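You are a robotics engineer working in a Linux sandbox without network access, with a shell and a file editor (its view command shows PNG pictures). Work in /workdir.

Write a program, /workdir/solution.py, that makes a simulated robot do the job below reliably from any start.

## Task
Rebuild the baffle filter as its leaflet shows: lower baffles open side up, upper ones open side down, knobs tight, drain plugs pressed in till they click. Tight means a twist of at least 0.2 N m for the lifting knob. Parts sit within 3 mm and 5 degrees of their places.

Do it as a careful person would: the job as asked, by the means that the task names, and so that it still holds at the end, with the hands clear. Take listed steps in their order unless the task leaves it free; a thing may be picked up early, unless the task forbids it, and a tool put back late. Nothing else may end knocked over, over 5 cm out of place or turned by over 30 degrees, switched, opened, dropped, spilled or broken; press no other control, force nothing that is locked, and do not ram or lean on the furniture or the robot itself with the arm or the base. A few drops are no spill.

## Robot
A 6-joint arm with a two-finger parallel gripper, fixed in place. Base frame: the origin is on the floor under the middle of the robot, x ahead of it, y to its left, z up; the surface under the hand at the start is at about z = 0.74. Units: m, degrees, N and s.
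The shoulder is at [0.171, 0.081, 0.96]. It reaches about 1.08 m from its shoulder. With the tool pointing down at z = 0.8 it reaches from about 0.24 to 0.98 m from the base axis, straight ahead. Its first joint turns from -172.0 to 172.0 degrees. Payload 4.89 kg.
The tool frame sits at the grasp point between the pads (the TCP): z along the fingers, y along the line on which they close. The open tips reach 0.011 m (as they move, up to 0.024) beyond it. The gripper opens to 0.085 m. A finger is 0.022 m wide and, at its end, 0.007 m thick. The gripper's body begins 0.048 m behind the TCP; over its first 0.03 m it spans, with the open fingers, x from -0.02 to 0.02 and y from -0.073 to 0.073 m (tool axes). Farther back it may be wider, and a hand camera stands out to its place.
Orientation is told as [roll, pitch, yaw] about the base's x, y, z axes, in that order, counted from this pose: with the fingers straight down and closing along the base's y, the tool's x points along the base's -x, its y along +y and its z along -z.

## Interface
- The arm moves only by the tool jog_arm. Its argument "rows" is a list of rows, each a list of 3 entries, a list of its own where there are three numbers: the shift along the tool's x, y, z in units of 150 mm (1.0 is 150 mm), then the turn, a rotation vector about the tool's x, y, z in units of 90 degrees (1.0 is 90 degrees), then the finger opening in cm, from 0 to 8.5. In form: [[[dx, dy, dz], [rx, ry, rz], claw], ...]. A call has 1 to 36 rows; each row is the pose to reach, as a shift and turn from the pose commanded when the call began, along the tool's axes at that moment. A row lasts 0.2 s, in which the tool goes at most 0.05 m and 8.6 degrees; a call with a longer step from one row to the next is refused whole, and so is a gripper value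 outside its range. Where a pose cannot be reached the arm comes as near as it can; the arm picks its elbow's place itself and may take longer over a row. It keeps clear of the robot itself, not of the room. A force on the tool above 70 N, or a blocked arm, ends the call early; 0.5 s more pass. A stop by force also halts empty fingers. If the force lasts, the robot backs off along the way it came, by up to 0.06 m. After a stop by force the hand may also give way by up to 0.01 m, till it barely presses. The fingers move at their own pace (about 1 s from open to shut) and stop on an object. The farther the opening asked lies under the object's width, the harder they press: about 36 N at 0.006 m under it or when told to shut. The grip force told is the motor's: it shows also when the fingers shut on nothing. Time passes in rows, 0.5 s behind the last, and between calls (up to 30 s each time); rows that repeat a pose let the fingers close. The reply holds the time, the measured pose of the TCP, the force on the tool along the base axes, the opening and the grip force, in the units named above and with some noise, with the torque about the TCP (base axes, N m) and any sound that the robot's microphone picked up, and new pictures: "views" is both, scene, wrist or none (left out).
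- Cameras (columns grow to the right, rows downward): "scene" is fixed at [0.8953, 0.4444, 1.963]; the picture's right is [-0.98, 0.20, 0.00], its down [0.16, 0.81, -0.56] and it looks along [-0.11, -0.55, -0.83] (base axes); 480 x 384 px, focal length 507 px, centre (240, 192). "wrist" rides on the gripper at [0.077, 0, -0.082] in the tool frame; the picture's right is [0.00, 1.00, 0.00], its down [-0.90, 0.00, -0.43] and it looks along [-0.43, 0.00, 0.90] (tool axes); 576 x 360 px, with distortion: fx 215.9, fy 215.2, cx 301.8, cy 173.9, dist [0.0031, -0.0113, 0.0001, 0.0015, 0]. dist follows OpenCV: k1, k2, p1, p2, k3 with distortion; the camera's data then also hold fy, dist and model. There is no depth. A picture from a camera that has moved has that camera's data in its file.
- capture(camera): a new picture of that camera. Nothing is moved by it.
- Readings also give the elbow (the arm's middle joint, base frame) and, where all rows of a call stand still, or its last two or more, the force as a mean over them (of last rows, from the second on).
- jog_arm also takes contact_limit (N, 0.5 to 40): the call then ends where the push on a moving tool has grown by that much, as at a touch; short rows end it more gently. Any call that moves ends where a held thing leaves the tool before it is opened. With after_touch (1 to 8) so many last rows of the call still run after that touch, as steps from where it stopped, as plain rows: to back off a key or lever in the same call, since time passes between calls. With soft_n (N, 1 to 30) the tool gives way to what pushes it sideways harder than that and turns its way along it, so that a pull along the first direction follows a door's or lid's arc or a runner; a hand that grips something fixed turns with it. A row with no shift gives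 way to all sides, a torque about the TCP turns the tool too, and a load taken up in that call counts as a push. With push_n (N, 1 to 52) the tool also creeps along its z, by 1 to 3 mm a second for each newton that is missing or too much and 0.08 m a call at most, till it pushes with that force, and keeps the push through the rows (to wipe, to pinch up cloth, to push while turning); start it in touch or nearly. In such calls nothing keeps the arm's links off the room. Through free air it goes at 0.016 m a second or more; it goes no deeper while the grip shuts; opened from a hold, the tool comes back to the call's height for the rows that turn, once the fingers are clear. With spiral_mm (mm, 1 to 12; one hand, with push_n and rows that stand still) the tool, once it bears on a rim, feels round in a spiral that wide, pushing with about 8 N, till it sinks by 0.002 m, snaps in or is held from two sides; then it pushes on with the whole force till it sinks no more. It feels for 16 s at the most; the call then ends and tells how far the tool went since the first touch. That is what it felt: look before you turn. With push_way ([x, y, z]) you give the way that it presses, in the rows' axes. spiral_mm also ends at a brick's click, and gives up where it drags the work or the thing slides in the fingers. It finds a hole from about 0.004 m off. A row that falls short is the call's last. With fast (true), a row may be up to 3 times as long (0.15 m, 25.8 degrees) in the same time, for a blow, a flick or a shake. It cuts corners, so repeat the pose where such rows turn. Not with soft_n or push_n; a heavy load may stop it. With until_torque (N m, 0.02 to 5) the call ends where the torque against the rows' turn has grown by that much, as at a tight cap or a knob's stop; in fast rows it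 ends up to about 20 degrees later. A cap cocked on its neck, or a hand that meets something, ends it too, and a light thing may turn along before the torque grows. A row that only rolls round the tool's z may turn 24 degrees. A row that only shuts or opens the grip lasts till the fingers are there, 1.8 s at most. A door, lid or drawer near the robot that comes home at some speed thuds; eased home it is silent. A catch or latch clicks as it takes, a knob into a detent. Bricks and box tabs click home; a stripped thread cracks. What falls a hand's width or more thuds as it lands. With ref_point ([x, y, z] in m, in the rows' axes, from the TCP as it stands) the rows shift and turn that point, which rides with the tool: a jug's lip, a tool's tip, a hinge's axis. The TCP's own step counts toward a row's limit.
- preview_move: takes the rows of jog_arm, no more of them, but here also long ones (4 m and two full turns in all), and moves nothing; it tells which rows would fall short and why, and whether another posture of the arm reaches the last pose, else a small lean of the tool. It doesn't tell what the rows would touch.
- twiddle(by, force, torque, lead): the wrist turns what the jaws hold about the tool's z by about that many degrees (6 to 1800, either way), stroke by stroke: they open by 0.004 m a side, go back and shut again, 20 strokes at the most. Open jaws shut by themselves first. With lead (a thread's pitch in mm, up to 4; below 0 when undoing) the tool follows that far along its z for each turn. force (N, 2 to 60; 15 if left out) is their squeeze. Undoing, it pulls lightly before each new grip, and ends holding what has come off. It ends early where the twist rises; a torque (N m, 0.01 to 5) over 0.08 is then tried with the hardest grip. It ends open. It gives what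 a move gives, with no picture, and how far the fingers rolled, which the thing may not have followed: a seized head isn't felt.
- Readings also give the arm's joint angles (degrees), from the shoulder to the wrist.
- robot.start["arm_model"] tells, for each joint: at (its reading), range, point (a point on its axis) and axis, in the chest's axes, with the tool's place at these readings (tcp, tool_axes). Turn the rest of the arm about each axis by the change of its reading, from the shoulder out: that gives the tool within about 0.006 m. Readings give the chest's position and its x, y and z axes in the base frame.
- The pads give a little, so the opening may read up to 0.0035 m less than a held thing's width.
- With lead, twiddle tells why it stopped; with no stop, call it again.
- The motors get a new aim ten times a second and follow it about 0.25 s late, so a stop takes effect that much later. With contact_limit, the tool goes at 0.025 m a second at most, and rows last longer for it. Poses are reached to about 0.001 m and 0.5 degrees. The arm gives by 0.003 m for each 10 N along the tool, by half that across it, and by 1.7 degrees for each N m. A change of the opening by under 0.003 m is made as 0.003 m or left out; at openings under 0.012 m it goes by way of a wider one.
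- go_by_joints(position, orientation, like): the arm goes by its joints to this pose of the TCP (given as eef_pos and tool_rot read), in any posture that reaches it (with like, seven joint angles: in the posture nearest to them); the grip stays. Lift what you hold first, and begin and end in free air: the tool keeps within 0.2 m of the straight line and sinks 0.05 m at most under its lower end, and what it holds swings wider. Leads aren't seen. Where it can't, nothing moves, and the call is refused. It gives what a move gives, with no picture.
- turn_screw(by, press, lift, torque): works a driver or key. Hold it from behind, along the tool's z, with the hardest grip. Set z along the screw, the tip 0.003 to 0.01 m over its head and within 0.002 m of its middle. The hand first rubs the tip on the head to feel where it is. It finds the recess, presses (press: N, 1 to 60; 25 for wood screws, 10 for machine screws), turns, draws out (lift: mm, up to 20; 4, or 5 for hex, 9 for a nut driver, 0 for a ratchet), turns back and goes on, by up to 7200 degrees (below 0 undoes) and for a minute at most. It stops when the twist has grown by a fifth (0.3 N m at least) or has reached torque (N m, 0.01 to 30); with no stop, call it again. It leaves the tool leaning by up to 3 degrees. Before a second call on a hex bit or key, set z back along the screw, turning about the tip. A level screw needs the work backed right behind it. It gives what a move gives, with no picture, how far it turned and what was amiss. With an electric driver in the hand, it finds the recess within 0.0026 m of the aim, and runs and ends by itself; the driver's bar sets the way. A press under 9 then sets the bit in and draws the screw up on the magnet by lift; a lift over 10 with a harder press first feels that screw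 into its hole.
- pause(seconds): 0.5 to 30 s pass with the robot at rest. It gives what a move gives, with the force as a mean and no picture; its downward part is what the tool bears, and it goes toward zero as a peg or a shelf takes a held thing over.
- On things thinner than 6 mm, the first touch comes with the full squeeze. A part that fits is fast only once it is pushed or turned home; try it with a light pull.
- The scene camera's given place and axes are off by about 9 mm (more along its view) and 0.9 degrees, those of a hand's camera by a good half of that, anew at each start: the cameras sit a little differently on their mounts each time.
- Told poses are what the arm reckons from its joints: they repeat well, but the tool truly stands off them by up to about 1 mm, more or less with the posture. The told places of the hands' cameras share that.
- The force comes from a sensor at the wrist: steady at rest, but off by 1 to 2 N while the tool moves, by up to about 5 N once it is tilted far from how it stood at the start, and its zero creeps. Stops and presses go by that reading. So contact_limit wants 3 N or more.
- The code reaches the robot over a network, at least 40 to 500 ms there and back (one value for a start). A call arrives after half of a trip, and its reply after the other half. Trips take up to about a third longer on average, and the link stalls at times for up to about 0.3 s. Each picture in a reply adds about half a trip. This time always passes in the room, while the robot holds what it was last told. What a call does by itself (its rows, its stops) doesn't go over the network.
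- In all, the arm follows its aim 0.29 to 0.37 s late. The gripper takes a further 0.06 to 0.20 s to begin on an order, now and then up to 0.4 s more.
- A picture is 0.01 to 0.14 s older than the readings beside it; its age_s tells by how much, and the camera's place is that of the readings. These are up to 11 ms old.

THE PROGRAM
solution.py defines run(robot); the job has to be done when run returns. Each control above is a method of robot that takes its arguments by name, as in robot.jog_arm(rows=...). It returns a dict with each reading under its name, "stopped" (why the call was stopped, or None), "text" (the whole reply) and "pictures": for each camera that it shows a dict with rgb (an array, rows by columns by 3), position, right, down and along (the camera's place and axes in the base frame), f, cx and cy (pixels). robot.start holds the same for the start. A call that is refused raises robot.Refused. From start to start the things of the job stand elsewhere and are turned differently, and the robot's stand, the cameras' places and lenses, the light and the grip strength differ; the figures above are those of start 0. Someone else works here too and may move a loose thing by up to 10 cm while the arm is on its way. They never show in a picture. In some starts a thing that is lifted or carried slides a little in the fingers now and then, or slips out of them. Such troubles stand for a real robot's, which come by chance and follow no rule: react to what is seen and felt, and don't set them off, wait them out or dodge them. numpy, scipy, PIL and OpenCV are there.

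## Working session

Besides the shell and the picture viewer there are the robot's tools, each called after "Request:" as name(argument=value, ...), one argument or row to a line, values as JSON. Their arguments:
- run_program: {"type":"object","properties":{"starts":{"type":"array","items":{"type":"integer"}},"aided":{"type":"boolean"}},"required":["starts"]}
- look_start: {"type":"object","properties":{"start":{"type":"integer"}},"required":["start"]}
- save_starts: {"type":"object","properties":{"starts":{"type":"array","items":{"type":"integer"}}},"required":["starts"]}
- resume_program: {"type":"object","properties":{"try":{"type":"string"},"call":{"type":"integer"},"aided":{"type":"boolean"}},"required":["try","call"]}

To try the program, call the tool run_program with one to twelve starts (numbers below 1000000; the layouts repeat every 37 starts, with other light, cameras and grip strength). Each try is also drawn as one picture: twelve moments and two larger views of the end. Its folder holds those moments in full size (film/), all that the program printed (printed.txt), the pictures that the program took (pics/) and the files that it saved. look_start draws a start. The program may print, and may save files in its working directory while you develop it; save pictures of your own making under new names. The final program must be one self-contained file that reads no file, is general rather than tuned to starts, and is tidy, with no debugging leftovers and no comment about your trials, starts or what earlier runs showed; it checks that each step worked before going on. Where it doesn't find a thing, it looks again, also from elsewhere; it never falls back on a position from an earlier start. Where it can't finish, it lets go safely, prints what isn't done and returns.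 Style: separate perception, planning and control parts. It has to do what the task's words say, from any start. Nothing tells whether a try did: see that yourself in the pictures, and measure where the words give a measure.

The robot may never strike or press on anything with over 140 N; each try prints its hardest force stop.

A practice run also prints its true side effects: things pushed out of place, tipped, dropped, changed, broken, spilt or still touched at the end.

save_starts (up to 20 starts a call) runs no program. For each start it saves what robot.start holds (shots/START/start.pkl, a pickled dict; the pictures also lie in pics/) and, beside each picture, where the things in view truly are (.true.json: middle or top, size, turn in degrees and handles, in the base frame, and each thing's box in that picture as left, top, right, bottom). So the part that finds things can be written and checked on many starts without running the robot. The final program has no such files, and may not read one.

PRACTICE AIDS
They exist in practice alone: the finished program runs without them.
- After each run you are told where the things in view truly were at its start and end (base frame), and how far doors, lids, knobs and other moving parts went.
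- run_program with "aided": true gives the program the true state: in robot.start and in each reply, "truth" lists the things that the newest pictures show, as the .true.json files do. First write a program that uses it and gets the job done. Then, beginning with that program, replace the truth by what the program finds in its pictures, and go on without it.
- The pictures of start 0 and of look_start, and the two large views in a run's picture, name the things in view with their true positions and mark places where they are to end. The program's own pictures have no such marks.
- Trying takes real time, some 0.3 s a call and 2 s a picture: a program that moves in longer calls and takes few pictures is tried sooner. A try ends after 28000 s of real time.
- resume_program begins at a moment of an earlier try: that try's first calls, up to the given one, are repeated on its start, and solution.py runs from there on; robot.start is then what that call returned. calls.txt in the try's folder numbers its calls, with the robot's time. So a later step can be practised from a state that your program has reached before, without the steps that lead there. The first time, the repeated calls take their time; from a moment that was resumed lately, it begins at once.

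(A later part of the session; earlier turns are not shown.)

Request:
run_program(
  starts=[5],
  aided=true,
)

```text
start 5: the program ran to its end; ended at 889 s after 400 calls; force stops 1, the hardest at 70 N; side effects: none; picture: runs/012_start5/film.png
truly, at the start (base frame, m): baffle middle [0.535, 0.445, 0.757], turned 0.0 degrees; baffle middle [0.595, 0.445, 0.757], turned 0.0 degrees; baffle middle [0.658, 0.512, 0.757], turned -9.0 degrees; baffle middle [0.715, 0.445, 0.757], turned 0.0 degrees; baffle middle [0.775, 0.445, 0.757], turned 0.0 degrees; baffle middle [0.852, 0.51, 0.757], turned -178.0 degrees; baffle middle [0.535, -0.155, 0.757], turned -180.0 degrees; baffle middle [0.595, -0.155, 0.757], turned -180.0 degrees; baffle middle [0.655, -0.155, 0.757], turned -180.0 degrees; baffle middle [0.715, -0.155, 0.757], turned -180.0 degrees; baffle middle [0.775, -0.155, 0.757], turned -180.0 degrees; keeper bar middle [0.769, 0.145, 0.755], turned -90.0 degrees; keeper bar middle [0.831, 0.145, 0.755], turned 90.0 degrees; lifting knob middle [0.811, -0.043, 0.763], turned 4.0 degrees; lifting knob middle [0.754, -0.306, 0.753], turned -164.0 degrees; drain plug middle [0.84, -0.293, 0.758], turned 132.0 degrees
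truly, at the end (base frame, m): baffle middle [0.618, 0.03, 0.763], turned -90.0 degrees; baffle middle [0.618, 0.123, 0.763], turned -90.0 degrees; baffle middle [0.618, 0.168, 0.763], turned -90.0 degrees; baffle middle [0.618, 0.214, 0.763], turned -90.0 degrees; baffle middle [0.618, 0.261, 0.763], turned 90.0 degrees; baffle middle [0.618, 0.053, 0.771], turned -90.0 degrees; baffle middle [0.618, 0.098, 0.771], turned -90.0 degrees; baffle middle [0.618, 0.145, 0.771], turned -90.0 degrees; baffle middle [0.618, 0.191, 0.771], turned -90.0 degrees; baffle middle [0.617, 0.237, 0.771], turned -90.0 degrees; keeper bar middle [0.532, 0.145, 0.783], turned -90.0 degrees; keeper bar middle [0.705, 0.146, 0.783], turned 90.0 degrees; lifting knob middle [0.524, 0.145, 0.802], turned -26.0 degrees; lifting knob middle [0.712, 0.145, 0.802], turned 179.0 degrees; drain plug middle [0.618, 0.292, 0.774], turned -180.0 degrees; drain plug middle [0.64, 0.289, 0.766], turned -65.0 degrees
lower baffle 6: the jaws missed the baffle
lower baffle 6: the baffle is not as it was seen
lower baffle 6: the baffle cannot be seated as it is held
drain plug 1: the drain plug 1 is not seen in its seat
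drain plug 2: no drain plug is found that the hand can take
drain plug 2: no drain plug is found that the hand can take
Stopped: dev limit.
Not done: drain plug 2.
```

```bash
cd /workdir && ls && wc -l src/*.py && wc runs/012_start5/trace.txt && cat runs/012_start5/printed.txt | cut -c1-200
```

```text
build.sh
corr5.npy
dimframe.py
dimparts.py
dv.py
ed.py
explore_base.py
fitlib.py
framefit.pkl
framefit2.pkl
geo.py
hooks
mask5.npy
mont.py
pics
prog.py
runs
shots
solution.py
src
start0
stats.py
t.py
t2.py
t3.py
t4.py
tp.py
tq.py
v
  298 src/a_geometry.py
  281 src/b_view.py
   97 src/c_bench.py
  288 src/d_parts.py
  230 src/g_space.py
  251 src/h_moves.py
  121 src/m_control.py
  369 src/t_job.py
 1935 total
  184  1818 11637 runs/012_start5/trace.txt
lower baffle 6: the jaws missed the baffle
lower baffle 6: the baffle is not as it was seen
lower baffle 6: the baffle cannot be seated as it is held
drain plug 1: the drain plug 1 is not seen in its seat
drain plug 2: no drain plug is found that the hand can take
drain plug 2: no drain plug is found that the hand can take
Stopped: dev limit.
Not done: drain plug 2.
```

```bash
cd /workdir && cat src/t_job.py
```

```text
# =====================================================================================
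# Job
# =====================================================================================

class Setback(Exception):
    """A step did not work and may be tried again."""


class Stuck(Exception):
    """The job cannot go on."""


# Stretches of the bench (x range, y range) that the hand's camera takes in at one look.
USUAL_PLACES = [((-0.22, 0.27), (0.18, 0.48)), ((0.03, 0.2), (-0.18, 0.18)),
                ((-0.25, 0.25), (-0.42, -0.15)), ((-0.3, 0.33), (-0.6, -0.38))]
OTHER_PLACES = [((0.1, 0.35), (-0.55, -0.22)), ((-0.42, -0.15), (-0.58, -0.2)), ((-0.42, -0.15), (-0.2, 0.2)),
                ((-0.42, -0.15), (0.2, 0.58)), ((-0.2, 0.15), (0.4, 0.6)), ((0.1, 0.35), (0.22, 0.58)),
                ((-0.2, 0.08), (-0.24, 0.24))]


class Scout:
    """Takes the hand about the bench and keeps the stock up to date from what its camera sees."""

    def __init__(self, robot):
        self.robot, self.arm = robot, Arm(robot)
        self.camera, self.kinematics = WristCamera(robot.start), Kinematics(robot.start)
        self.stock = None
        self.eyes = defaultdict(list)

    def space(self):
        return Space(self.kinematics, self.stock.terrain())

    def view(self):
        return self.camera.view(self.arm.reading)

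    def go(self, goal, opening=None, load=(), space=None):
        """Travel to a pose and give the view from there."""
        width = self.arm.width if opening is None else max(opening, self.arm.width)
        legs = (space or self.space()).route(self.arm.aim, goal, width, load)
        if legs is None:
            raise Setback("there is no free way")
        self.arm.travel(legs, opening, picture=True)
        return self.view()

    def look_at(self, points, space=None, **wishes):
        """A view of the points, or None if the camera cannot get to see them."""
        space = space or self.space()
        goal = space.viewpoint(points, self.camera.lens, self.arm.aim, **wishes)
        return None if goal is None else self.go(goal, FULLY_OPEN, space=space)

    def look_over(self, place):
        """A view of a stretch of the bench, each time from another side."""
        view = self.look_at(carry(self.stock.bench, level_grid(*place)), tried=self.eyes[place])
        if view is not None:
            self.eyes[place].append(view.eye)
        return view

    def find_bench(self):
        picture = self.robot.start["pictures"]["scene"]
        for _ in range(3):
            bench = find_bench([View(picture, told_camera(picture))], shift(0.55, 0, TABLE_HEIGHT + MAT_THICKNESS),
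                               (0.7, 1.1), range(0, 180, 3))
            if bench is not None:
                return bench
            self.arm.travel([np.stack([self.arm.aim, raised(self.arm.aim, 0.05) @ shift(x=0.08)])])
            picture = self.robot.capture(camera="scene")["pictures"]["scene"]
        raise Stuck("the mat is not in sight")

    def find_frame(self, bench):
        """Look at the frame from several sides, which also shows how the camera sits. Gives its pose and the views."""
        space, views, sightings = Space(self.kinematics, Terrain(bench, [])), [], []
        over_frame = bench @ shift(x=-0.065)
        for count, side in enumerate((None, 90, 0, -90, -45, 45, 0, 90, 0, -90)):
            outline = carry(over_frame, level_grid((-0.11, 0.11), (-0.17, 0.17)))
            view = self.view() if side is None else self.look_at(outline, space, yaws=[heading(bench) + side])
            sighting = None if view is None else find_frame(view, bench)
            if sighting is not None:
                views, sightings = [*views[-3:], view], [*sightings[-3:], sighting]
                over_frame = sighting @ spin("z", 90)
            if len(views) >= 3 and count % 3 == 0:
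                frame = self.camera.calibrate(views, sightings)
                if frame is not None:
                    return frame, views
        raise Stuck("the frame is not found")

    def survey(self):
        bench = self.find_bench()
        frame, frame_views = self.find_frame(bench)
        self.stock = Stock(bench, frame)
        views = [view for view in map(self.look_over, USUAL_PLACES[::-1]) if view is not None]
        closer = find_bench(frame_views + views, bench, (0.3, 0.56), np.arange(-4, 4.1, 0.5))
        self.stock.bench = bench if closer is None else closer
        for view in sorted(views, key=lambda view: abs(carry(inverse(bench), view.eye)[1])):
            self.stock.update(view)

    def search(self, seat, near):
        """Look about, nearest places first, till a part for the seat turns up that was not known."""
        known = self.stock.suited(seat)
        for part in self.stock.loose:
            if part.kind is seat.kind:
                part.views = ()
        x, y, _ = carry(inverse(self.stock.bench), near)
        around = ((x - 0.13, min(x + 0.13, BACK_WALL)), (max(y - 0.13, RIGHT_WALL), y + 0.13))
        places = sorted(USUAL_PLACES + OTHER_PLACES, key=lambda place: np.linalg.norm(np.mean(place, 1) - (x, y)))
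        for place in [around, *places]:
            view = self.look_over(place)
            if view is not None:
                self.stock.update(view)
            if any(part not in known for part in self.stock.suited(seat)):
                return

    def refind_frame(self, held, load):
        """Rise above the mat and find the frame where it now stands."""
        space = self.space()
        for x, y in ((-0.15, 0), (-0.15, 0.1), (-0.15, -0.1), (-0.03, 0)):
            above = space.upright_at(carry(self.stock.bench, (x, y, 0.24)), self.arm.aim)
            self.arm.travel([np.stack([self.arm.aim, raised(self.arm.aim, max(above[2, 3] - self.arm.aim[2, 3], 0))])])
            view = self.go(above, load=load)
            if self.stock.refind_frame(view, [Thing(held.shape, view.hand.pose @ held.pose)]):
                return
        raise Stuck("the frame is no longer found")


class Fitter:
    """Picks parts up and brings them to their seats."""

    TRIES = 10
    NUDGES = ((0, 0), (0, 0), (1.5, 0), (-1.5, 0), (0, 1.5), (0, -1.5))

    def __init__(self, scout):
        self.scout, self.arm, self.stock = scout, scout.arm, scout.stock
        self.failures, self.last_seen = [], {}
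        self.held = self.grasp = None    # the part in the jaws, posed in the tool's axes, and how it was taken

    @property
    def load(self):
        return [carry(self.held.pose, self.held.shape.points[::5])]

    def plan(self, parts, seat):
        return next_move(self.scout.kinematics, self.stock, self.arm.aim, self.failures, parts, seat)

    def choose(self, seat):
        """The next move for a seat; if no known part allows one, look for more."""
        move = self.plan(self.stock.suited(seat), seat)
        if move is None:
            self.scout.search(seat, self.last_seen.get(seat.kind, self.stock.frame.position))
            move = self.plan(self.stock.suited(seat), seat)
        if move is None:
            raise Setback(f"no {seat.kind.name} is found that the hand can take")
        return move

    def approach(self, move, seat):
        """Come up to the part and measure it from near by. Gives the move as it then has to be."""
        part = move.part
        for _ in range(4):
            self.last_seen[part.kind] = part.position
            self.stock.update(self.scout.go(move.grasp.tool @ shift(z=-LOOK_BACK), move.grasp.opening), part)
            if part in self.stock.loose and not well_measured(part):
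                view = self.scout.look_at(carry(part.pose, part.shape.points[::20]), tried=[part.views[0].eye])
                if view is not None:
                    self.stock.update(view, part)
            if part not in self.stock.suited(seat):
                raise Setback(f"the {part.kind.name} is not as it was seen")
            move = self.plan([part], seat)
            if move is None:
                raise Setback(f"the {part.kind.name} cannot be taken")
            behind = move.grasp.tool @ shift(z=-LOOK_BACK)
            if distance(behind, self.arm.aim) < 0.03 and turn_between(behind, self.arm.aim) < 20:
                return move
        self.scout.go(behind, move.grasp.opening)
        return move

    def pick(self, move):
        arm, grasp = self.arm, move.grasp
        behind = grasp.tool @ shift(z=-LOOK_BACK)
        if grasp.opening != arm.opening or distance(behind, arm.aim) > 4 * MM:
            arm.follow(arm.line([behind], 0.02, grasp.opening))
        if arm.feel([grasp.tool @ shift(z=-LOOK_BACK / 2), grasp.tool], 5):
            if distance(arm.tool, grasp.tool) > 3 * MM:
                self.failures.append(grasp.tool)
                arm.follow(arm.line([behind], 0.02))
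                raise Setback(f"the fingers met something beside the {move.part.kind.name}")
            arm.follow(arm.line([raised(arm.aim, 0.5 * MM)], 0.02))
        short = (inverse(arm.tool) @ grasp.tool)[:3, 3] * (1, 0, 1)
        arm.grip(0)
        if not self.grips(grasp):
            self.failures.append(grasp.tool)
            arm.follow([(arm.aim, grasp.opening)] + arm.line([behind], 0.02, grasp.opening))
            raise Setback(f"the jaws missed the {move.part.kind.name}")
        self.stock.loose.remove(move.part)
        self.held, self.grasp = replace(move.part, pose=shift(*short) @ grasp.held), grasp

    def grips(self, grasp):
        return -3.8 * MM < self.arm.width - grasp.width < 2 * MM

    def bring(self, goal):
        """Carry the part to a tool pose and see how it sits in the jaws there."""
        view = self.scout.go(goal, load=self.load)
        self.held.pose, support = measure_held(view, self.held.kind, self.held.pose)
        if not self.grips(self.grasp) or support < 0.2:
            raise Setback(f"the {self.held.kind.name} is not in the jaws as it was")
        return view

    def let_go(self):
        """Open the jaws and draw back. Gives the part where it was left and the view of it."""
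        arm, opening = self.arm, release_opening(self.grasp.width)
        part, self.held = replace(self.held, pose=arm.tool @ self.held.pose, views=()), None
        self.last_seen[part.kind] = part.position
        arm.grip(opening)
        away = [arm.aim @ shift(z=-12 * MM), arm.aim @ shift(z=-LOOK_BACK)]
        if arm.follow(arm.line(away[:1], 6 * MM) + [(pose, opening) for pose in paced(np.stack(away), 0.03, 6)], True):
            arm.hold_still()
        return part, self.scout.view()

    def set_down(self, move):
        """Put the part on a free spot and measure it there."""
        kind, place = self.held.kind, move.tool @ move.grasp.held
        self.bring(raised(move.tool, 25 * MM))
        goal = tool_for(place[None], self.held.pose, kind, move.tool)
        goal = goal if self.scout.kinematics.posture(goal, slack=1).reachable else move.tool
        self.arm.feel([raised(goal, 12 * MM), raised(goal, -4 * MM)], 4)
        part, view = self.let_go()
        self.stock.loose.append(part)
        self.stock.update(view, part)

    def line_up(self, seat, tool):
        """Hold the part over its seat and measure both. Gives the tool pose that brings it to rest there."""
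        for _ in range(3):
            view = self.bring(raised(tool, seat.hover))
            found = self.stock.track_frame(view, [Thing(self.held.shape, view.hand.pose @ self.held.pose)])
            if not found:
                self.scout.refind_frame(self.held, self.load)
            tool = tool_for(raised(self.stock.frame.pose @ seat.poses, seat.rest), self.held.pose, seat.kind, tool)
            if not self.scout.space().fits(raised(tool, seat.drop + 5 * MM)[None], [self.grasp.width])[0]:
                raise Setback(f"the {seat.kind.name} cannot be seated as it is held")
            if found:
                return tool
        raise Setback("the frame cannot be measured")

    def insert(self, seat, tool):
        """Lower the part till it, or a finger, comes to rest; it has to be in its seat by then."""
        for x, y in self.NUDGES:
            tool = self.line_up(seat, tool)
            aim = tool @ shift(x * MM, y * MM)
            drop = min(self.scout.space().shortfall(aim[None], self.grasp.width)[0], seat.drop)
            touched = self.arm.feel([raised(aim, seat.hover - 8 * MM), raised(aim, drop - 2.5 * MM)], 5)
            if self.arm.tool[2, 3] - aim[2, 3] < drop + PLAY[seat.kind]:
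                if touched:
                    self.arm.follow(self.arm.line([raised(self.arm.aim, 0.3 * MM)], 0.02))
                return
            self.arm.follow(self.arm.line([raised(self.arm.aim, 15 * MM)], 8 * MM))
        raise Setback(f"the {seat.name} does not go in")

    def screw_on(self):
        """Run the knob down its stud stroke by stroke, then tighten it."""
        arm, width = self.arm, self.grasp.width
        centred = make_pose(carry(arm.tool, self.held.position) + UP * (tip_depth(width) - BITE[KNOB])) @ FINGERS_DOWN
        arm.grip(release_opening(width))
        arm.follow(arm.line([centred @ spin("z", heading(centred) - heading(arm.aim))], 5 * MM))
        turned = 0
        for _ in range(30):
            if arm.roll > 100:
                arm.wind(-165, release_opening(width))
            before = arm.roll
            stopped = arm.wind(165, width - 4.4 * MM, advance=THREAD_PITCH, until_torque=0.15)
            turned += arm.roll - before
            if stopped and self.tightens():
                return
            if turned > 12 * 360:
                break
        raise Setback("the knob does not take on its thread")

    def tightens(self):
        """Turn the knob on in small steps with a hard grip. Tells whether it got tight."""
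        arm, torques = self.arm, []
        arm.grip(release_opening(self.grasp.width))
        if arm.roll > 60:
            arm.wind(arm.roll - 110, arm.opening)
        free = np.mean([arm.twist(0) for _ in range(4)])
        arm.grip(0)
        while arm.roll < 165 and (len(torques) < 10 or np.mean(torques[-4:]) > 0.07):
            torques.append(arm.twist(3) - free)
            if np.mean(torques[-2:]) > TIGHT and np.mean([arm.twist(0) for _ in range(4)]) - free > TIGHT:
                return True
        return False

    def press_home(self, seat):
        """Press the plug that stands in its socket with shut fingers, till it clicks."""
        arm, space = self.arm, self.scout.space()
        for _ in range(3):
            top = carry(self.stock.frame.pose @ seat.poses[0], (0, 0, 6.1 * MM + tip_depth(0)))
            tools = make_pose(top) @ spin("z", range(0, 360, 15)) @ FINGERS_DOWN
            tools = tools[space.fits(raised(tools, 2 * MM), [0])]
            if not len(tools):
                break
            tool = tools[np.abs(self.scout.kinematics.posture(tools).roll - arm.roll).argmin()]
            arm.travel(space.route(arm.aim, raised(tool, 25 * MM), arm.width), 0)
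            arm.feel([raised(tool, -MM)], 4)
            clicked = "snap" in arm.push(50) or "click" in arm.reading["text"]
            arm.follow([(arm.aim, 0.03)], picture=True)
            if self.stock.shows_seated(self.scout.view(), seat) or clicked:
                return True
        return False

    def fit(self, move):
        """Bring the part in the jaws to its seat and make it fast there. Tells whether it is seen to sit."""
        seat = move.seat
        self.insert(seat, move.tool)
        if seat.kind is KNOB:
            self.screw_on()
        part, view = self.let_go()
        self.stock.track_frame(view, [part])
        if seat.kind is PLUG:
            return self.stock.shows_seated(view, seat, seat.rest) and self.press_home(seat)
        return self.stock.shows_seated(view, seat)

    def free_hand(self):
        """After a setback: rise, and put down whatever is still in the jaws."""
        arm = self.arm
        arm.follow(arm.line([raised(arm.aim, 0.03)], 0.015))
        if self.held is None:
            return
        self.last_seen[self.held.kind] = carry(arm.tool, self.held.position)
        if arm.width < self.grasp.width - 20 * MM or arm.width < 5 * MM:
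            self.held = None
            return
        grasp = self.grasp._replace(tool=arm.aim, held=self.held.pose)
        move = Planner(self.scout.kinematics, self.stock, arm.aim).put_away(self.held, grasp)
        if move is None:
            raise Stuck(f"there is no room to put the {self.held.kind.name} down")
        self.set_down(move)

    def fill(self, seat):
        """Go on, through setbacks, till a part sits in this seat."""
        reason = "it took too many moves"
        for _ in range(self.TRIES):
            try:
                move = self.approach(self.choose(seat), seat)
                self.pick(move)
                if move.seat is None:
                    self.set_down(move)
                elif self.fit(move):
                    self.stock.filled.append(seat)
                    return
                else:
                    raise Setback(f"the {seat.name} is not seen in its seat")
            except (Setback, Interrupted) as setback:
                reason = str(setback)
                print(f"{seat.name}: {reason}")
                self.free_hand()
        raise Stuck(reason)


def run(robot):
    scout = Scout(robot)
    try:
        scout.survey()
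        fitter = Fitter(scout)
        for seat in SEATS:
            fitter.fill(seat)
    except (Stuck, Setback, Interrupted, robot.Refused) as trouble:
        print(f"Stopped: {trouble}.")
    arm = scout.arm
    arm.follow(arm.line([raised(arm.aim, 0.08)], 0.03))
    filled = scout.stock.filled if scout.stock else []
    missing = [seat.name for seat in SEATS if not any(seat is other for other in filled)]
    print(f"Not done: {', '.join(missing)}." if missing else "The filter is rebuilt.")
```

```bash
cd /workdir && cat runs/012_start5/trace.txt | cut -c1-170
```

```text
7/24 survey keeper[768, 146, 755]/0 keeper[831, 146, 755]/0 knob[811, -42, 768]/0 baffle[715, 446, 757]/0 baffle[776, 445, 757]/0 baffle[659, 512, 757]/1 baffle[596, 446,
8/33 approach lower baffle 1 baffle[535, 446, 757]/0 lean 0>0 w30+16 cost 1.5
9/38 feel False left -0.2,-0.2,-0.5 F -0.3,0.2,0.2
10/40 pick w 30.0 d -0.2,0,0.5 r 0,0,0
11/43 measure_held d 0.2,-0.2,-0.1 r 0.5,-0.7,0.1 s0.70
11/43 frame True d 0.4,0,0 r 0,0,0 [0.79 0.79]
12/46 feel False left -0.5,-0.3,-0.7 F -1.1,0.7,1.4
13/47 jog stopped in row 1: the force on the tool passed its limit at 70 N (the readings are from after the stop); the commanded p
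14/50 frame True d -0.2,-0.3,0 r 0,0,0 [0.79 0.79]
14/50 shows_seated True d -0.3,0.8,-0.2 r 0.3,-0.7,-0.1 e0.75 c0.99
15/53 approach lower baffle 2 baffle[595, 446, 757]/0 lean 0>0 w30+16 cost 0.8
16/58 feel False left 0.3,-0.1,0.3 F -0.3,0.7,0.2
17/60 pick w 30.0 d -0.1,0,-0.3 r 0,0,0
18/63 measure_held d 0.1,-0.4,0.2 r 0.2,-0.9,0.1 s0.64
18/63 frame True d -0.7,0.2,0 r 0,0,0 [0.77 0.77]
19/66 feel True left -0.6,-0.2,-2.4 F -0.5,0.4,1.1
22/71 frame True d 0.2,0.2,0 r 0,0,0 [0.75 0.75]
22/71 shows_seated True d 0.3,-0.7,0.6 r -0.1,-3.5,0.2 e0.77 c1.00
23/74 approach lower baffle 3 baffle[659, 512, 757]/1 lean 1>0 w30+16 cost 0.5
24/81 feel False left 0.4,0.1,0.1 F -0.3,0.5,0.4
25/82 pick w 30.0 d -0.2,0,-0.1 r 0,0,0
26/86 measure_held d 0.2,-0.5,0.3 r 0.2,-0.3,-0.1 s0.63
26/86 frame True d 0.2,0,0 r 0,0,0 [0.79 0.79]
27/89 feel True left 0.3,0,-2.5 F -0.4,1.3,-0.4
30/94 frame True d -0.2,0.1,0 r 0,0,0 [0.77 0.77]
30/94 shows_seated True d 0.5,-0.4,1.0 r 0.3,-3.0,0 e0.74 c1.00
31/96 approach lower baffle 4 baffle[715, 445, 757]/0 lean 0>0 w30+16 cost 0.6
32/101 feel False left 0.3,-0.3,0.4 F 0,0.6,0.4
33/103 pick w 30.0 d 0.3,0,-0.4 r 0,0,0
34/106 measure_held d 0.1,-0.6,0.2 r 0.3,-0.6,0.2 s0.63
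34/106 frame True d 0.1,-0.3,0 r 0,0,0 [0.74 0.74]
35/109 feel True left -0.2,0.3,-2.5 F -0.7,1.4,0.3
38/114 frame True d 0,0,0 r 0,0,0 [0.76 0.76]
38/114 shows_seated True d 0.1,-0.8,1.5 r 0.6,-2.8,0.1 e0.75 c1.00
39/117 approach lower baffle 5 baffle[775, 445, 757]/0 lean 0>0 w30+16 cost 0.6
40/121 feel False left 0.1,0.3,0.4 F -0.4,0.6,0.1
41/123 pick w 30.0 d -0.3,0,-0.4 r 0,0,0
42/126 measure_held d 0.3,-0.3,0.1 r 0.3,-1.0,-0.3 s0.64
42/126 frame True d 0,-0.1,0 r 0,0,0 [0.73 0.73]
43/129 feel False left -0.3,0.1,-2.1 F -0.4,0.8,3.5
45/133 frame True d -0.1,0.1,0 r 0,0,0 [0.73 0.73]
45/133 shows_seated True d -0.1,-0.8,1.3 r 0.2,-2.6,-0.2 e0.76 c1.00
46/136 approach lower baffle 6 baffle[852, 510, 758]/4 lean 14>0 w30+16 cost 3.1
47/141 feel False left -0.1,0.1,0.1 F -1.0,0.6,0.7
49/146 pick RAISED Setback the jaws missed the baffle
51/148 approach RAISED Setback the baffle is not as it was seen
55/160 approach lower baffle 6 baffle[871, 510, 755]/34 lean 6>0 w1+16 cost 9.8
57/167 feel False left 0,0.3,-0.2 F -0.7,0.7,0.2
58/168 jog stopped in row 1: the held thing left the tool; the commanded pose is now the measured one
58/168 pick w 0.0 d -0.3,0,0.2 r 0,0,0
59/171 measure_held d 0.7,1.2,0.1 r 0,-0.4,1.0 s0.21
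59/171 frame True d 0.5,-0.1,0 r 0,0,0 [0.76 0.76]
59/171 insert RAISED Setback the baffle cannot be seated as it is held
59/171 fit RAISED Setback the baffle cannot be seated as it is held
65/189 search keeper[768, 146, 755]/0 keeper[831, 146, 755]/0 knob[811, -43, 767]/0 baffle[595, -154, 757]/180 baffle[655, -154, 757]/180 baffle[716, -154, 757]/180 baffl
69/200 approach lower baffle 6 baffle[890, 510, 747]/0 lean 16>0 w1+16 cost 8.6
71/206 feel False left -0.5,0.6,0.2 F -1.5,1.2,0.8
72/208 pick w 2.9 d -0.6,0,-0.3 r 0,0,0
73/211 measure_held d 0.2,-1.0,0.2 r 0,-0.5,0.4 s0.64
73/211 frame True d -0.6,0.2,0 r 0,0,0 [0.73 0.73]
74/215 feel True left -0.7,0,-2.1 F -0.7,0.1,0.6
77/220 frame True d 0.3,0,0 r 0,0,0 [0.71 0.71]
77/220 shows_seated True d 0,-0.5,0.9 r 0.1,-1.0,-0.1 e0.62 c0.98
78/223 approach upper baffle 1 baffle[535, -154, 757]/180 lean 0>0 w30+16 cost 0.6
79/228 feel False left 0.4,0.1,0.3 F -0.9,0.6,0.3
80/230 pick w 30.0 d 0.1,0,-0.3 r 0,0,0
81/233 measure_held d -0.1,0,0 r 0,-0.3,0.1 s0.82
81/233 frame True d -0.1,-0.1,0 r 0,0,0 [0.74 0.74]
82/236 feel True left -0.2,0.2,-2.5 F -0.2,0.6,0.4
85/241 frame True d 0.2,-0.1,0 r 0,0,0 [0.76 0.76]
85/241 shows_seated True d -0.2,0.1,0.1 r -0.3,-0.2,-0.1 e0.92 c1.00
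86/243 approach upper baffle 2 baffle[595, -154, 757]/180 lean 0>0 w30+16 cost 0.6
87/249 feel False left -0.2,-0.6,0.5 F -0.7,1.2,0.5
88/250 pick w 30.0 d -0.6,0,-0.5 r 0,0,0
89/253 measure_held d 0.2,0,0 r 0,-0.5,0.1 s0.85
89/253 frame True d -0.2,0.2,0 r 0,0,0 [0.77 0.77]
90/256 feel True left -0.4,-0.1,-2.9 F -0.6,0.9,1.5
93/261 frame True d 0.1,-0.1,0 r 0,0,0 [0.76 0.76]
93/261 shows_seated True d 0.1,0,0.4 r 0,0,0.1 e0.96 c1.00
94/264 approach upper baffle 3 baffle[655, -154, 757]/180 lean 0>0 w30+16 cost 0.6
95/269 feel False left 0.6,-0.1,-0.3 F -0.4,0.9,1.0
96/270 pick w 30.0 d -0.1,0,0.3 r 0,0,0
97/273 measure_held d 0,0,0 r 0,-0.3,0 s0.83
97/273 frame True d -0.2,0.1,0 r 0,0,0 [0.79 0.79]
98/276 feel False left -0.5,0,-2.6 F -1.5,-0.1,2.9
100/280 frame True d 0.1,0.2,0 r 0,0,0 [0.76 0.76]
100/280 shows_seated True d -0.1,-0.5,0.1 r 0,0.1,-0.1 e0.95 c1.00
101/282 approach upper baffle 4 baffle[715, -154, 757]/180 lean 0>0 w30+16 cost 0.6
102/287 feel False left 0.1,-0.7,-0.2 F -0.6,1.2,0.2
103/289 pick w 30.0 d -0.7,0,0.2 r 0,0,0
104/292 measure_held d 0.2,0,0 r 0,-0.4,0 s0.88
104/292 frame True d 0.1,-0.3,0 r 0,0,0 [0.76 0.76]
105/295 feel True left -0.6,-0.1,-2.7 F -0.3,0.7,0.3
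108/300 frame True d 0.1,0.2,0 r 0,0,0 [0.73 0.73]
108/300 shows_seated True d 0.1,-0.4,0.1 r -0.1,0.1,-0.1 e0.94 c1.00
109/303 approach upper baffle 5 baffle[775, -154, 757]/180 lean 0>0 w30+16 cost 0.5
110/308 feel False left 0,-0.7,0.7 F 0,1.3,0.3
111/309 pick w 30.0 d -0.7,0,-0.7 r 0,0,0
112/313 measure_held d -0.1,0,0.1 r 0,-0.6,0 s0.85
112/313 frame True d -0.1,-0.1,0 r 0,0,0 [0.72 0.72]
113/316 feel True left 0.1,0.7,-2.6 F -0.9,0.6,0.4
116/320 frame True d -0.2,-0.1,0 r 0,0,0 [0.7 0.7]
116/320 shows_seated True d 0.1,0.6,-0.1 r -0.3,0.1,0 e0.94 c1.00
117/323 approach keeper bar 1 keeper[769, 146, 755]/0 lean 0>0 w30+16 cost 1.3
118/328 feel False left 0.4,-0.8,0.7 F -0.6,1.2,0.1
119/329 pick w 29.5 d -0.8,0,-0.7 r 0,0,0
120/332 measure_held d 0.1,-0.2,0 r 0.1,-0.3,0.1 s0.82
120/332 frame True d 0.5,0.3,0 r 0,0,0 [0.69 0.69]
121/335 feel True left -0.1,-0.5,-2.3 F -0.8,1.1,0.3
124/340 frame True d 0.2,-0.2,0 r 0,0,0.1 [0.76 0.76]
124/340 shows_seated True d 0,-0.2,-0.5 r 0.1,0.3,0.2 e0.81 c0.99
125/342 approach keeper bar 2 keeper[831, 146, 755]/0 lean 0>0 w30+16 cost 1.3
126/346 feel False left -0.2,0.2,-0.3 F -0.5,0.5,0.5
127/348 pick w 29.5 d 0.2,0,0.3 r 0,0,0
128/350 measure_held d -0.3,0.3,-0.5 r -0.1,-0.4,-0.2 s0.77
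128/350 frame True d 0.2,0.1,0 r 0,0,0.1 [0.74 0.74]
129/353 feel True left -0.4,-0.4,-2.1 F -0.2,1.0,1.2
132/358 frame True d -0.1,0.2,0 r 0,0,0 [0.74 0.74]
132/358 shows_seated True d 0.6,-0.2,-1.0 r 0,0.4,-0.1 e0.83 c0.92
133/360 approach knob 1 knob[811, -42, 768]/1 lean 0>1 w27+16 cost 0.1
134/365 feel False left -0.5,-0.1,0.1 F -0.2,0.2,0.6
135/366 pick w 26.4 d -0.3,0,-0.1 r 0,0,0
136/370 measure_held d 0.2,-0.1,0 r 0,0.1,0 s0.79
136/370 frame True d -0.1,-0.2,0 r 0,0,-0.1 [0.63 0.63]
137/372 feel True left 0.5,-0.1,-3.2 F -0.7,0.8,0.2
155/438 wind -47 stopped in row 8: the torque grew by the amount as
207/492 tightens True 0.02* 0.01* 0.01* 0.01* 0.13 0.12 0.25 0.19 0.22 0.24 0.40 0.18* 0.13* 0.13* 0.18* 0.41 0.19* 0.19* -0.03* -0.07* 0.40 -0.08* -0.05* 0.21* 0.24* 0.3
209/496 frame True d -0.2,0,0 r 0,0,0.1 [0.81 0.81]
209/496 shows_seated True d 0,0.5,0.6 r 0.6,-0.7,0 e0.78 c0.93
210/499 approach knob 2 knob[754, -305, 758]/2 lean 2>0 w27+16 cost 0.2
211/506 feel False left -0.8,0.1,-0.3 F -1.0,0.7,0.6
212/507 pick w 28.1 d 0.8,0,0.3 r 0,0,0
213/511 measure_held d 0.2,0.1,0.3 r 0.2,0.8,0 s0.76
213/511 frame True d -0.1,-0.2,0 r 0,0,0 [0.85 0.85]
214/513 feel True left -0.4,-0.3,-7.6 F -0.4,0.6,0.1
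216/516 measure_held d -0.1,0.1,0.1 r 0,0.7,0 s0.79
216/516 frame True d -0.3,-0.1,0 r 0,0,0 [0.85 0.85]
217/518 feel True left -0.5,-0.2,-7.4 F -0.6,1.3,0.5
219/520 measure_held d 0,-0.3,0.2 r 0,0.6,0 s0.82
219/520 frame True d 0.2,0,0 r 0,0,0 [0.84 0.84]
220/523 feel True left -0.7,0.1,-2.9 F 0.1,0.9,1.1
238/593 wind -143 stopped in row 4: the torque grew by the amount as
326/683 tightens True -0.00* -0.00* 0.01* 0.00* 0.11 0.16 0.17 0.12 0.16 0.25 0.22 0.27 0.31 0.40 0.22* 0.21* 0.11* 0.13* 0.39 0.23* 0.20* 0.06* 0.09* 0.32 0.12* 0.13* 0.
328/687 frame True d -0.9,-0.3,0 r 0,0,-0.1 [0.78 0.78]
328/687 shows_seated True d -0.1,0.1,-0.4 r -0.5,-0.3,0 e0.81 c0.97
329/691 approach drain plug 1 drain [663, -304, 748]/91 STAGE lean 1>0 w21+7 cost 7.4
330/698 feel False left -1.2,-0.1,1.3 F -0.4,0.4,-0.6
331/700 pick w 21.1 d 0.3,0,-1.3 r 0,0,0
332/702 measure_held d 1.0,0.2,0.2 r 0.1,0,0 s0.63
333/704 feel True left 0.7,0.3,-5.3 F -0.2,1.3,0.4
336/712 approach drain plug 1 drain [645, -196, 758]/90 lean 57>33 w16+16 cost 6.1
337/717 feel False left 0.2,0.3,-0.1 F 2.2,2.0,-0.6
338/719 pick w 14.9 d -0.2,0,-0.2 r 0,0,0
339/722 measure_held d -2.0,0,3.3 r 0,2.2,0 s0.53
339/722 frame True d -0.6,-0.2,0 r 0,0,-0.1 [0.82 0.82]
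340/725 feel True left -0.2,0.5,-3.6 F -1.9,-0.5,1.2
343/730 frame True d 0.1,-0.3,0 r 0,0,0.1 [0.79 0.79]
343/730 shows_seated False d 0.5,0.3,-0.2 r 0.2,-0.1,0 e0.33 c0.11
345/736 approach drain plug 1 drain [844, -293, 757]/91 STAGE lean 0>1 w16+16 cost 0.2
346/742 feel False left 0.3,0.1,0 F -0.2,0.7,0.2
347/743 pick w 14.9 d -0.2,0,0 r 0,0,0
348/747 measure_held d -0.1,0,0.1 r 0,0,0 s0.68
349/749 feel True left -0.1,0.1,-3.5 F -1.3,1.6,1.0
352/756 approach drain plug 1 drain [585, -115, 757]/90 lean 60>30 w16+16 cost 6.1
354/762 feel False left -0.1,-0.2,0.8 F 1.6,-0.4,0.8
355/763 pick w 14.9 d 0.7,0,-0.5 r 0,0,0
356/766 measure_held d 0.4,-1.4,0 r 0,1.0,0 s0.55
356/766 frame True d 0,0.4,0 r 0,0,-0.1 [0.8 0.8]
357/769 feel True left -0.1,1.4,-4.5 F -2.2,-0.8,0.2
359/771 measure_held d -0.4,1.2,0 r 0.1,0.3,0 s0.58
359/771 frame True d -0.1,-0.2,0 r 0,0,0 [0.82 0.82]
360/774 feel True left -0.3,-0.1,-4.2 F -3.8,-2.1,1.6
362/776 measure_held d 0.2,0.6,0.1 r 0,0.9,0 s0.52
362/776 frame True d 0,0.2,0 r 0,0,0 [0.82 0.82]
363/779 feel True left -0.4,-0.6,-2.0 F -1.6,0.4,1.3
366/784 frame True d 0.2,0,0 r 0,0,0 [0.8 0.8]
366/784 shows_seated True d 0,0.2,-1.7 r -0.9,0.2,0 e0.78 c0.93
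368/788 feel True left 0.8,0.9,-6.3 F -0.8,0.8,0.2
369/792 jog heard snap
370/794 push 'snap'
371/795 shows_seated True d 0.3,0,0.1 r -0.5,-0.1,0 e0.84 c0.99
385/842 search 
399/887 search keeper[244, 462, 745]/0
400/889 end
```

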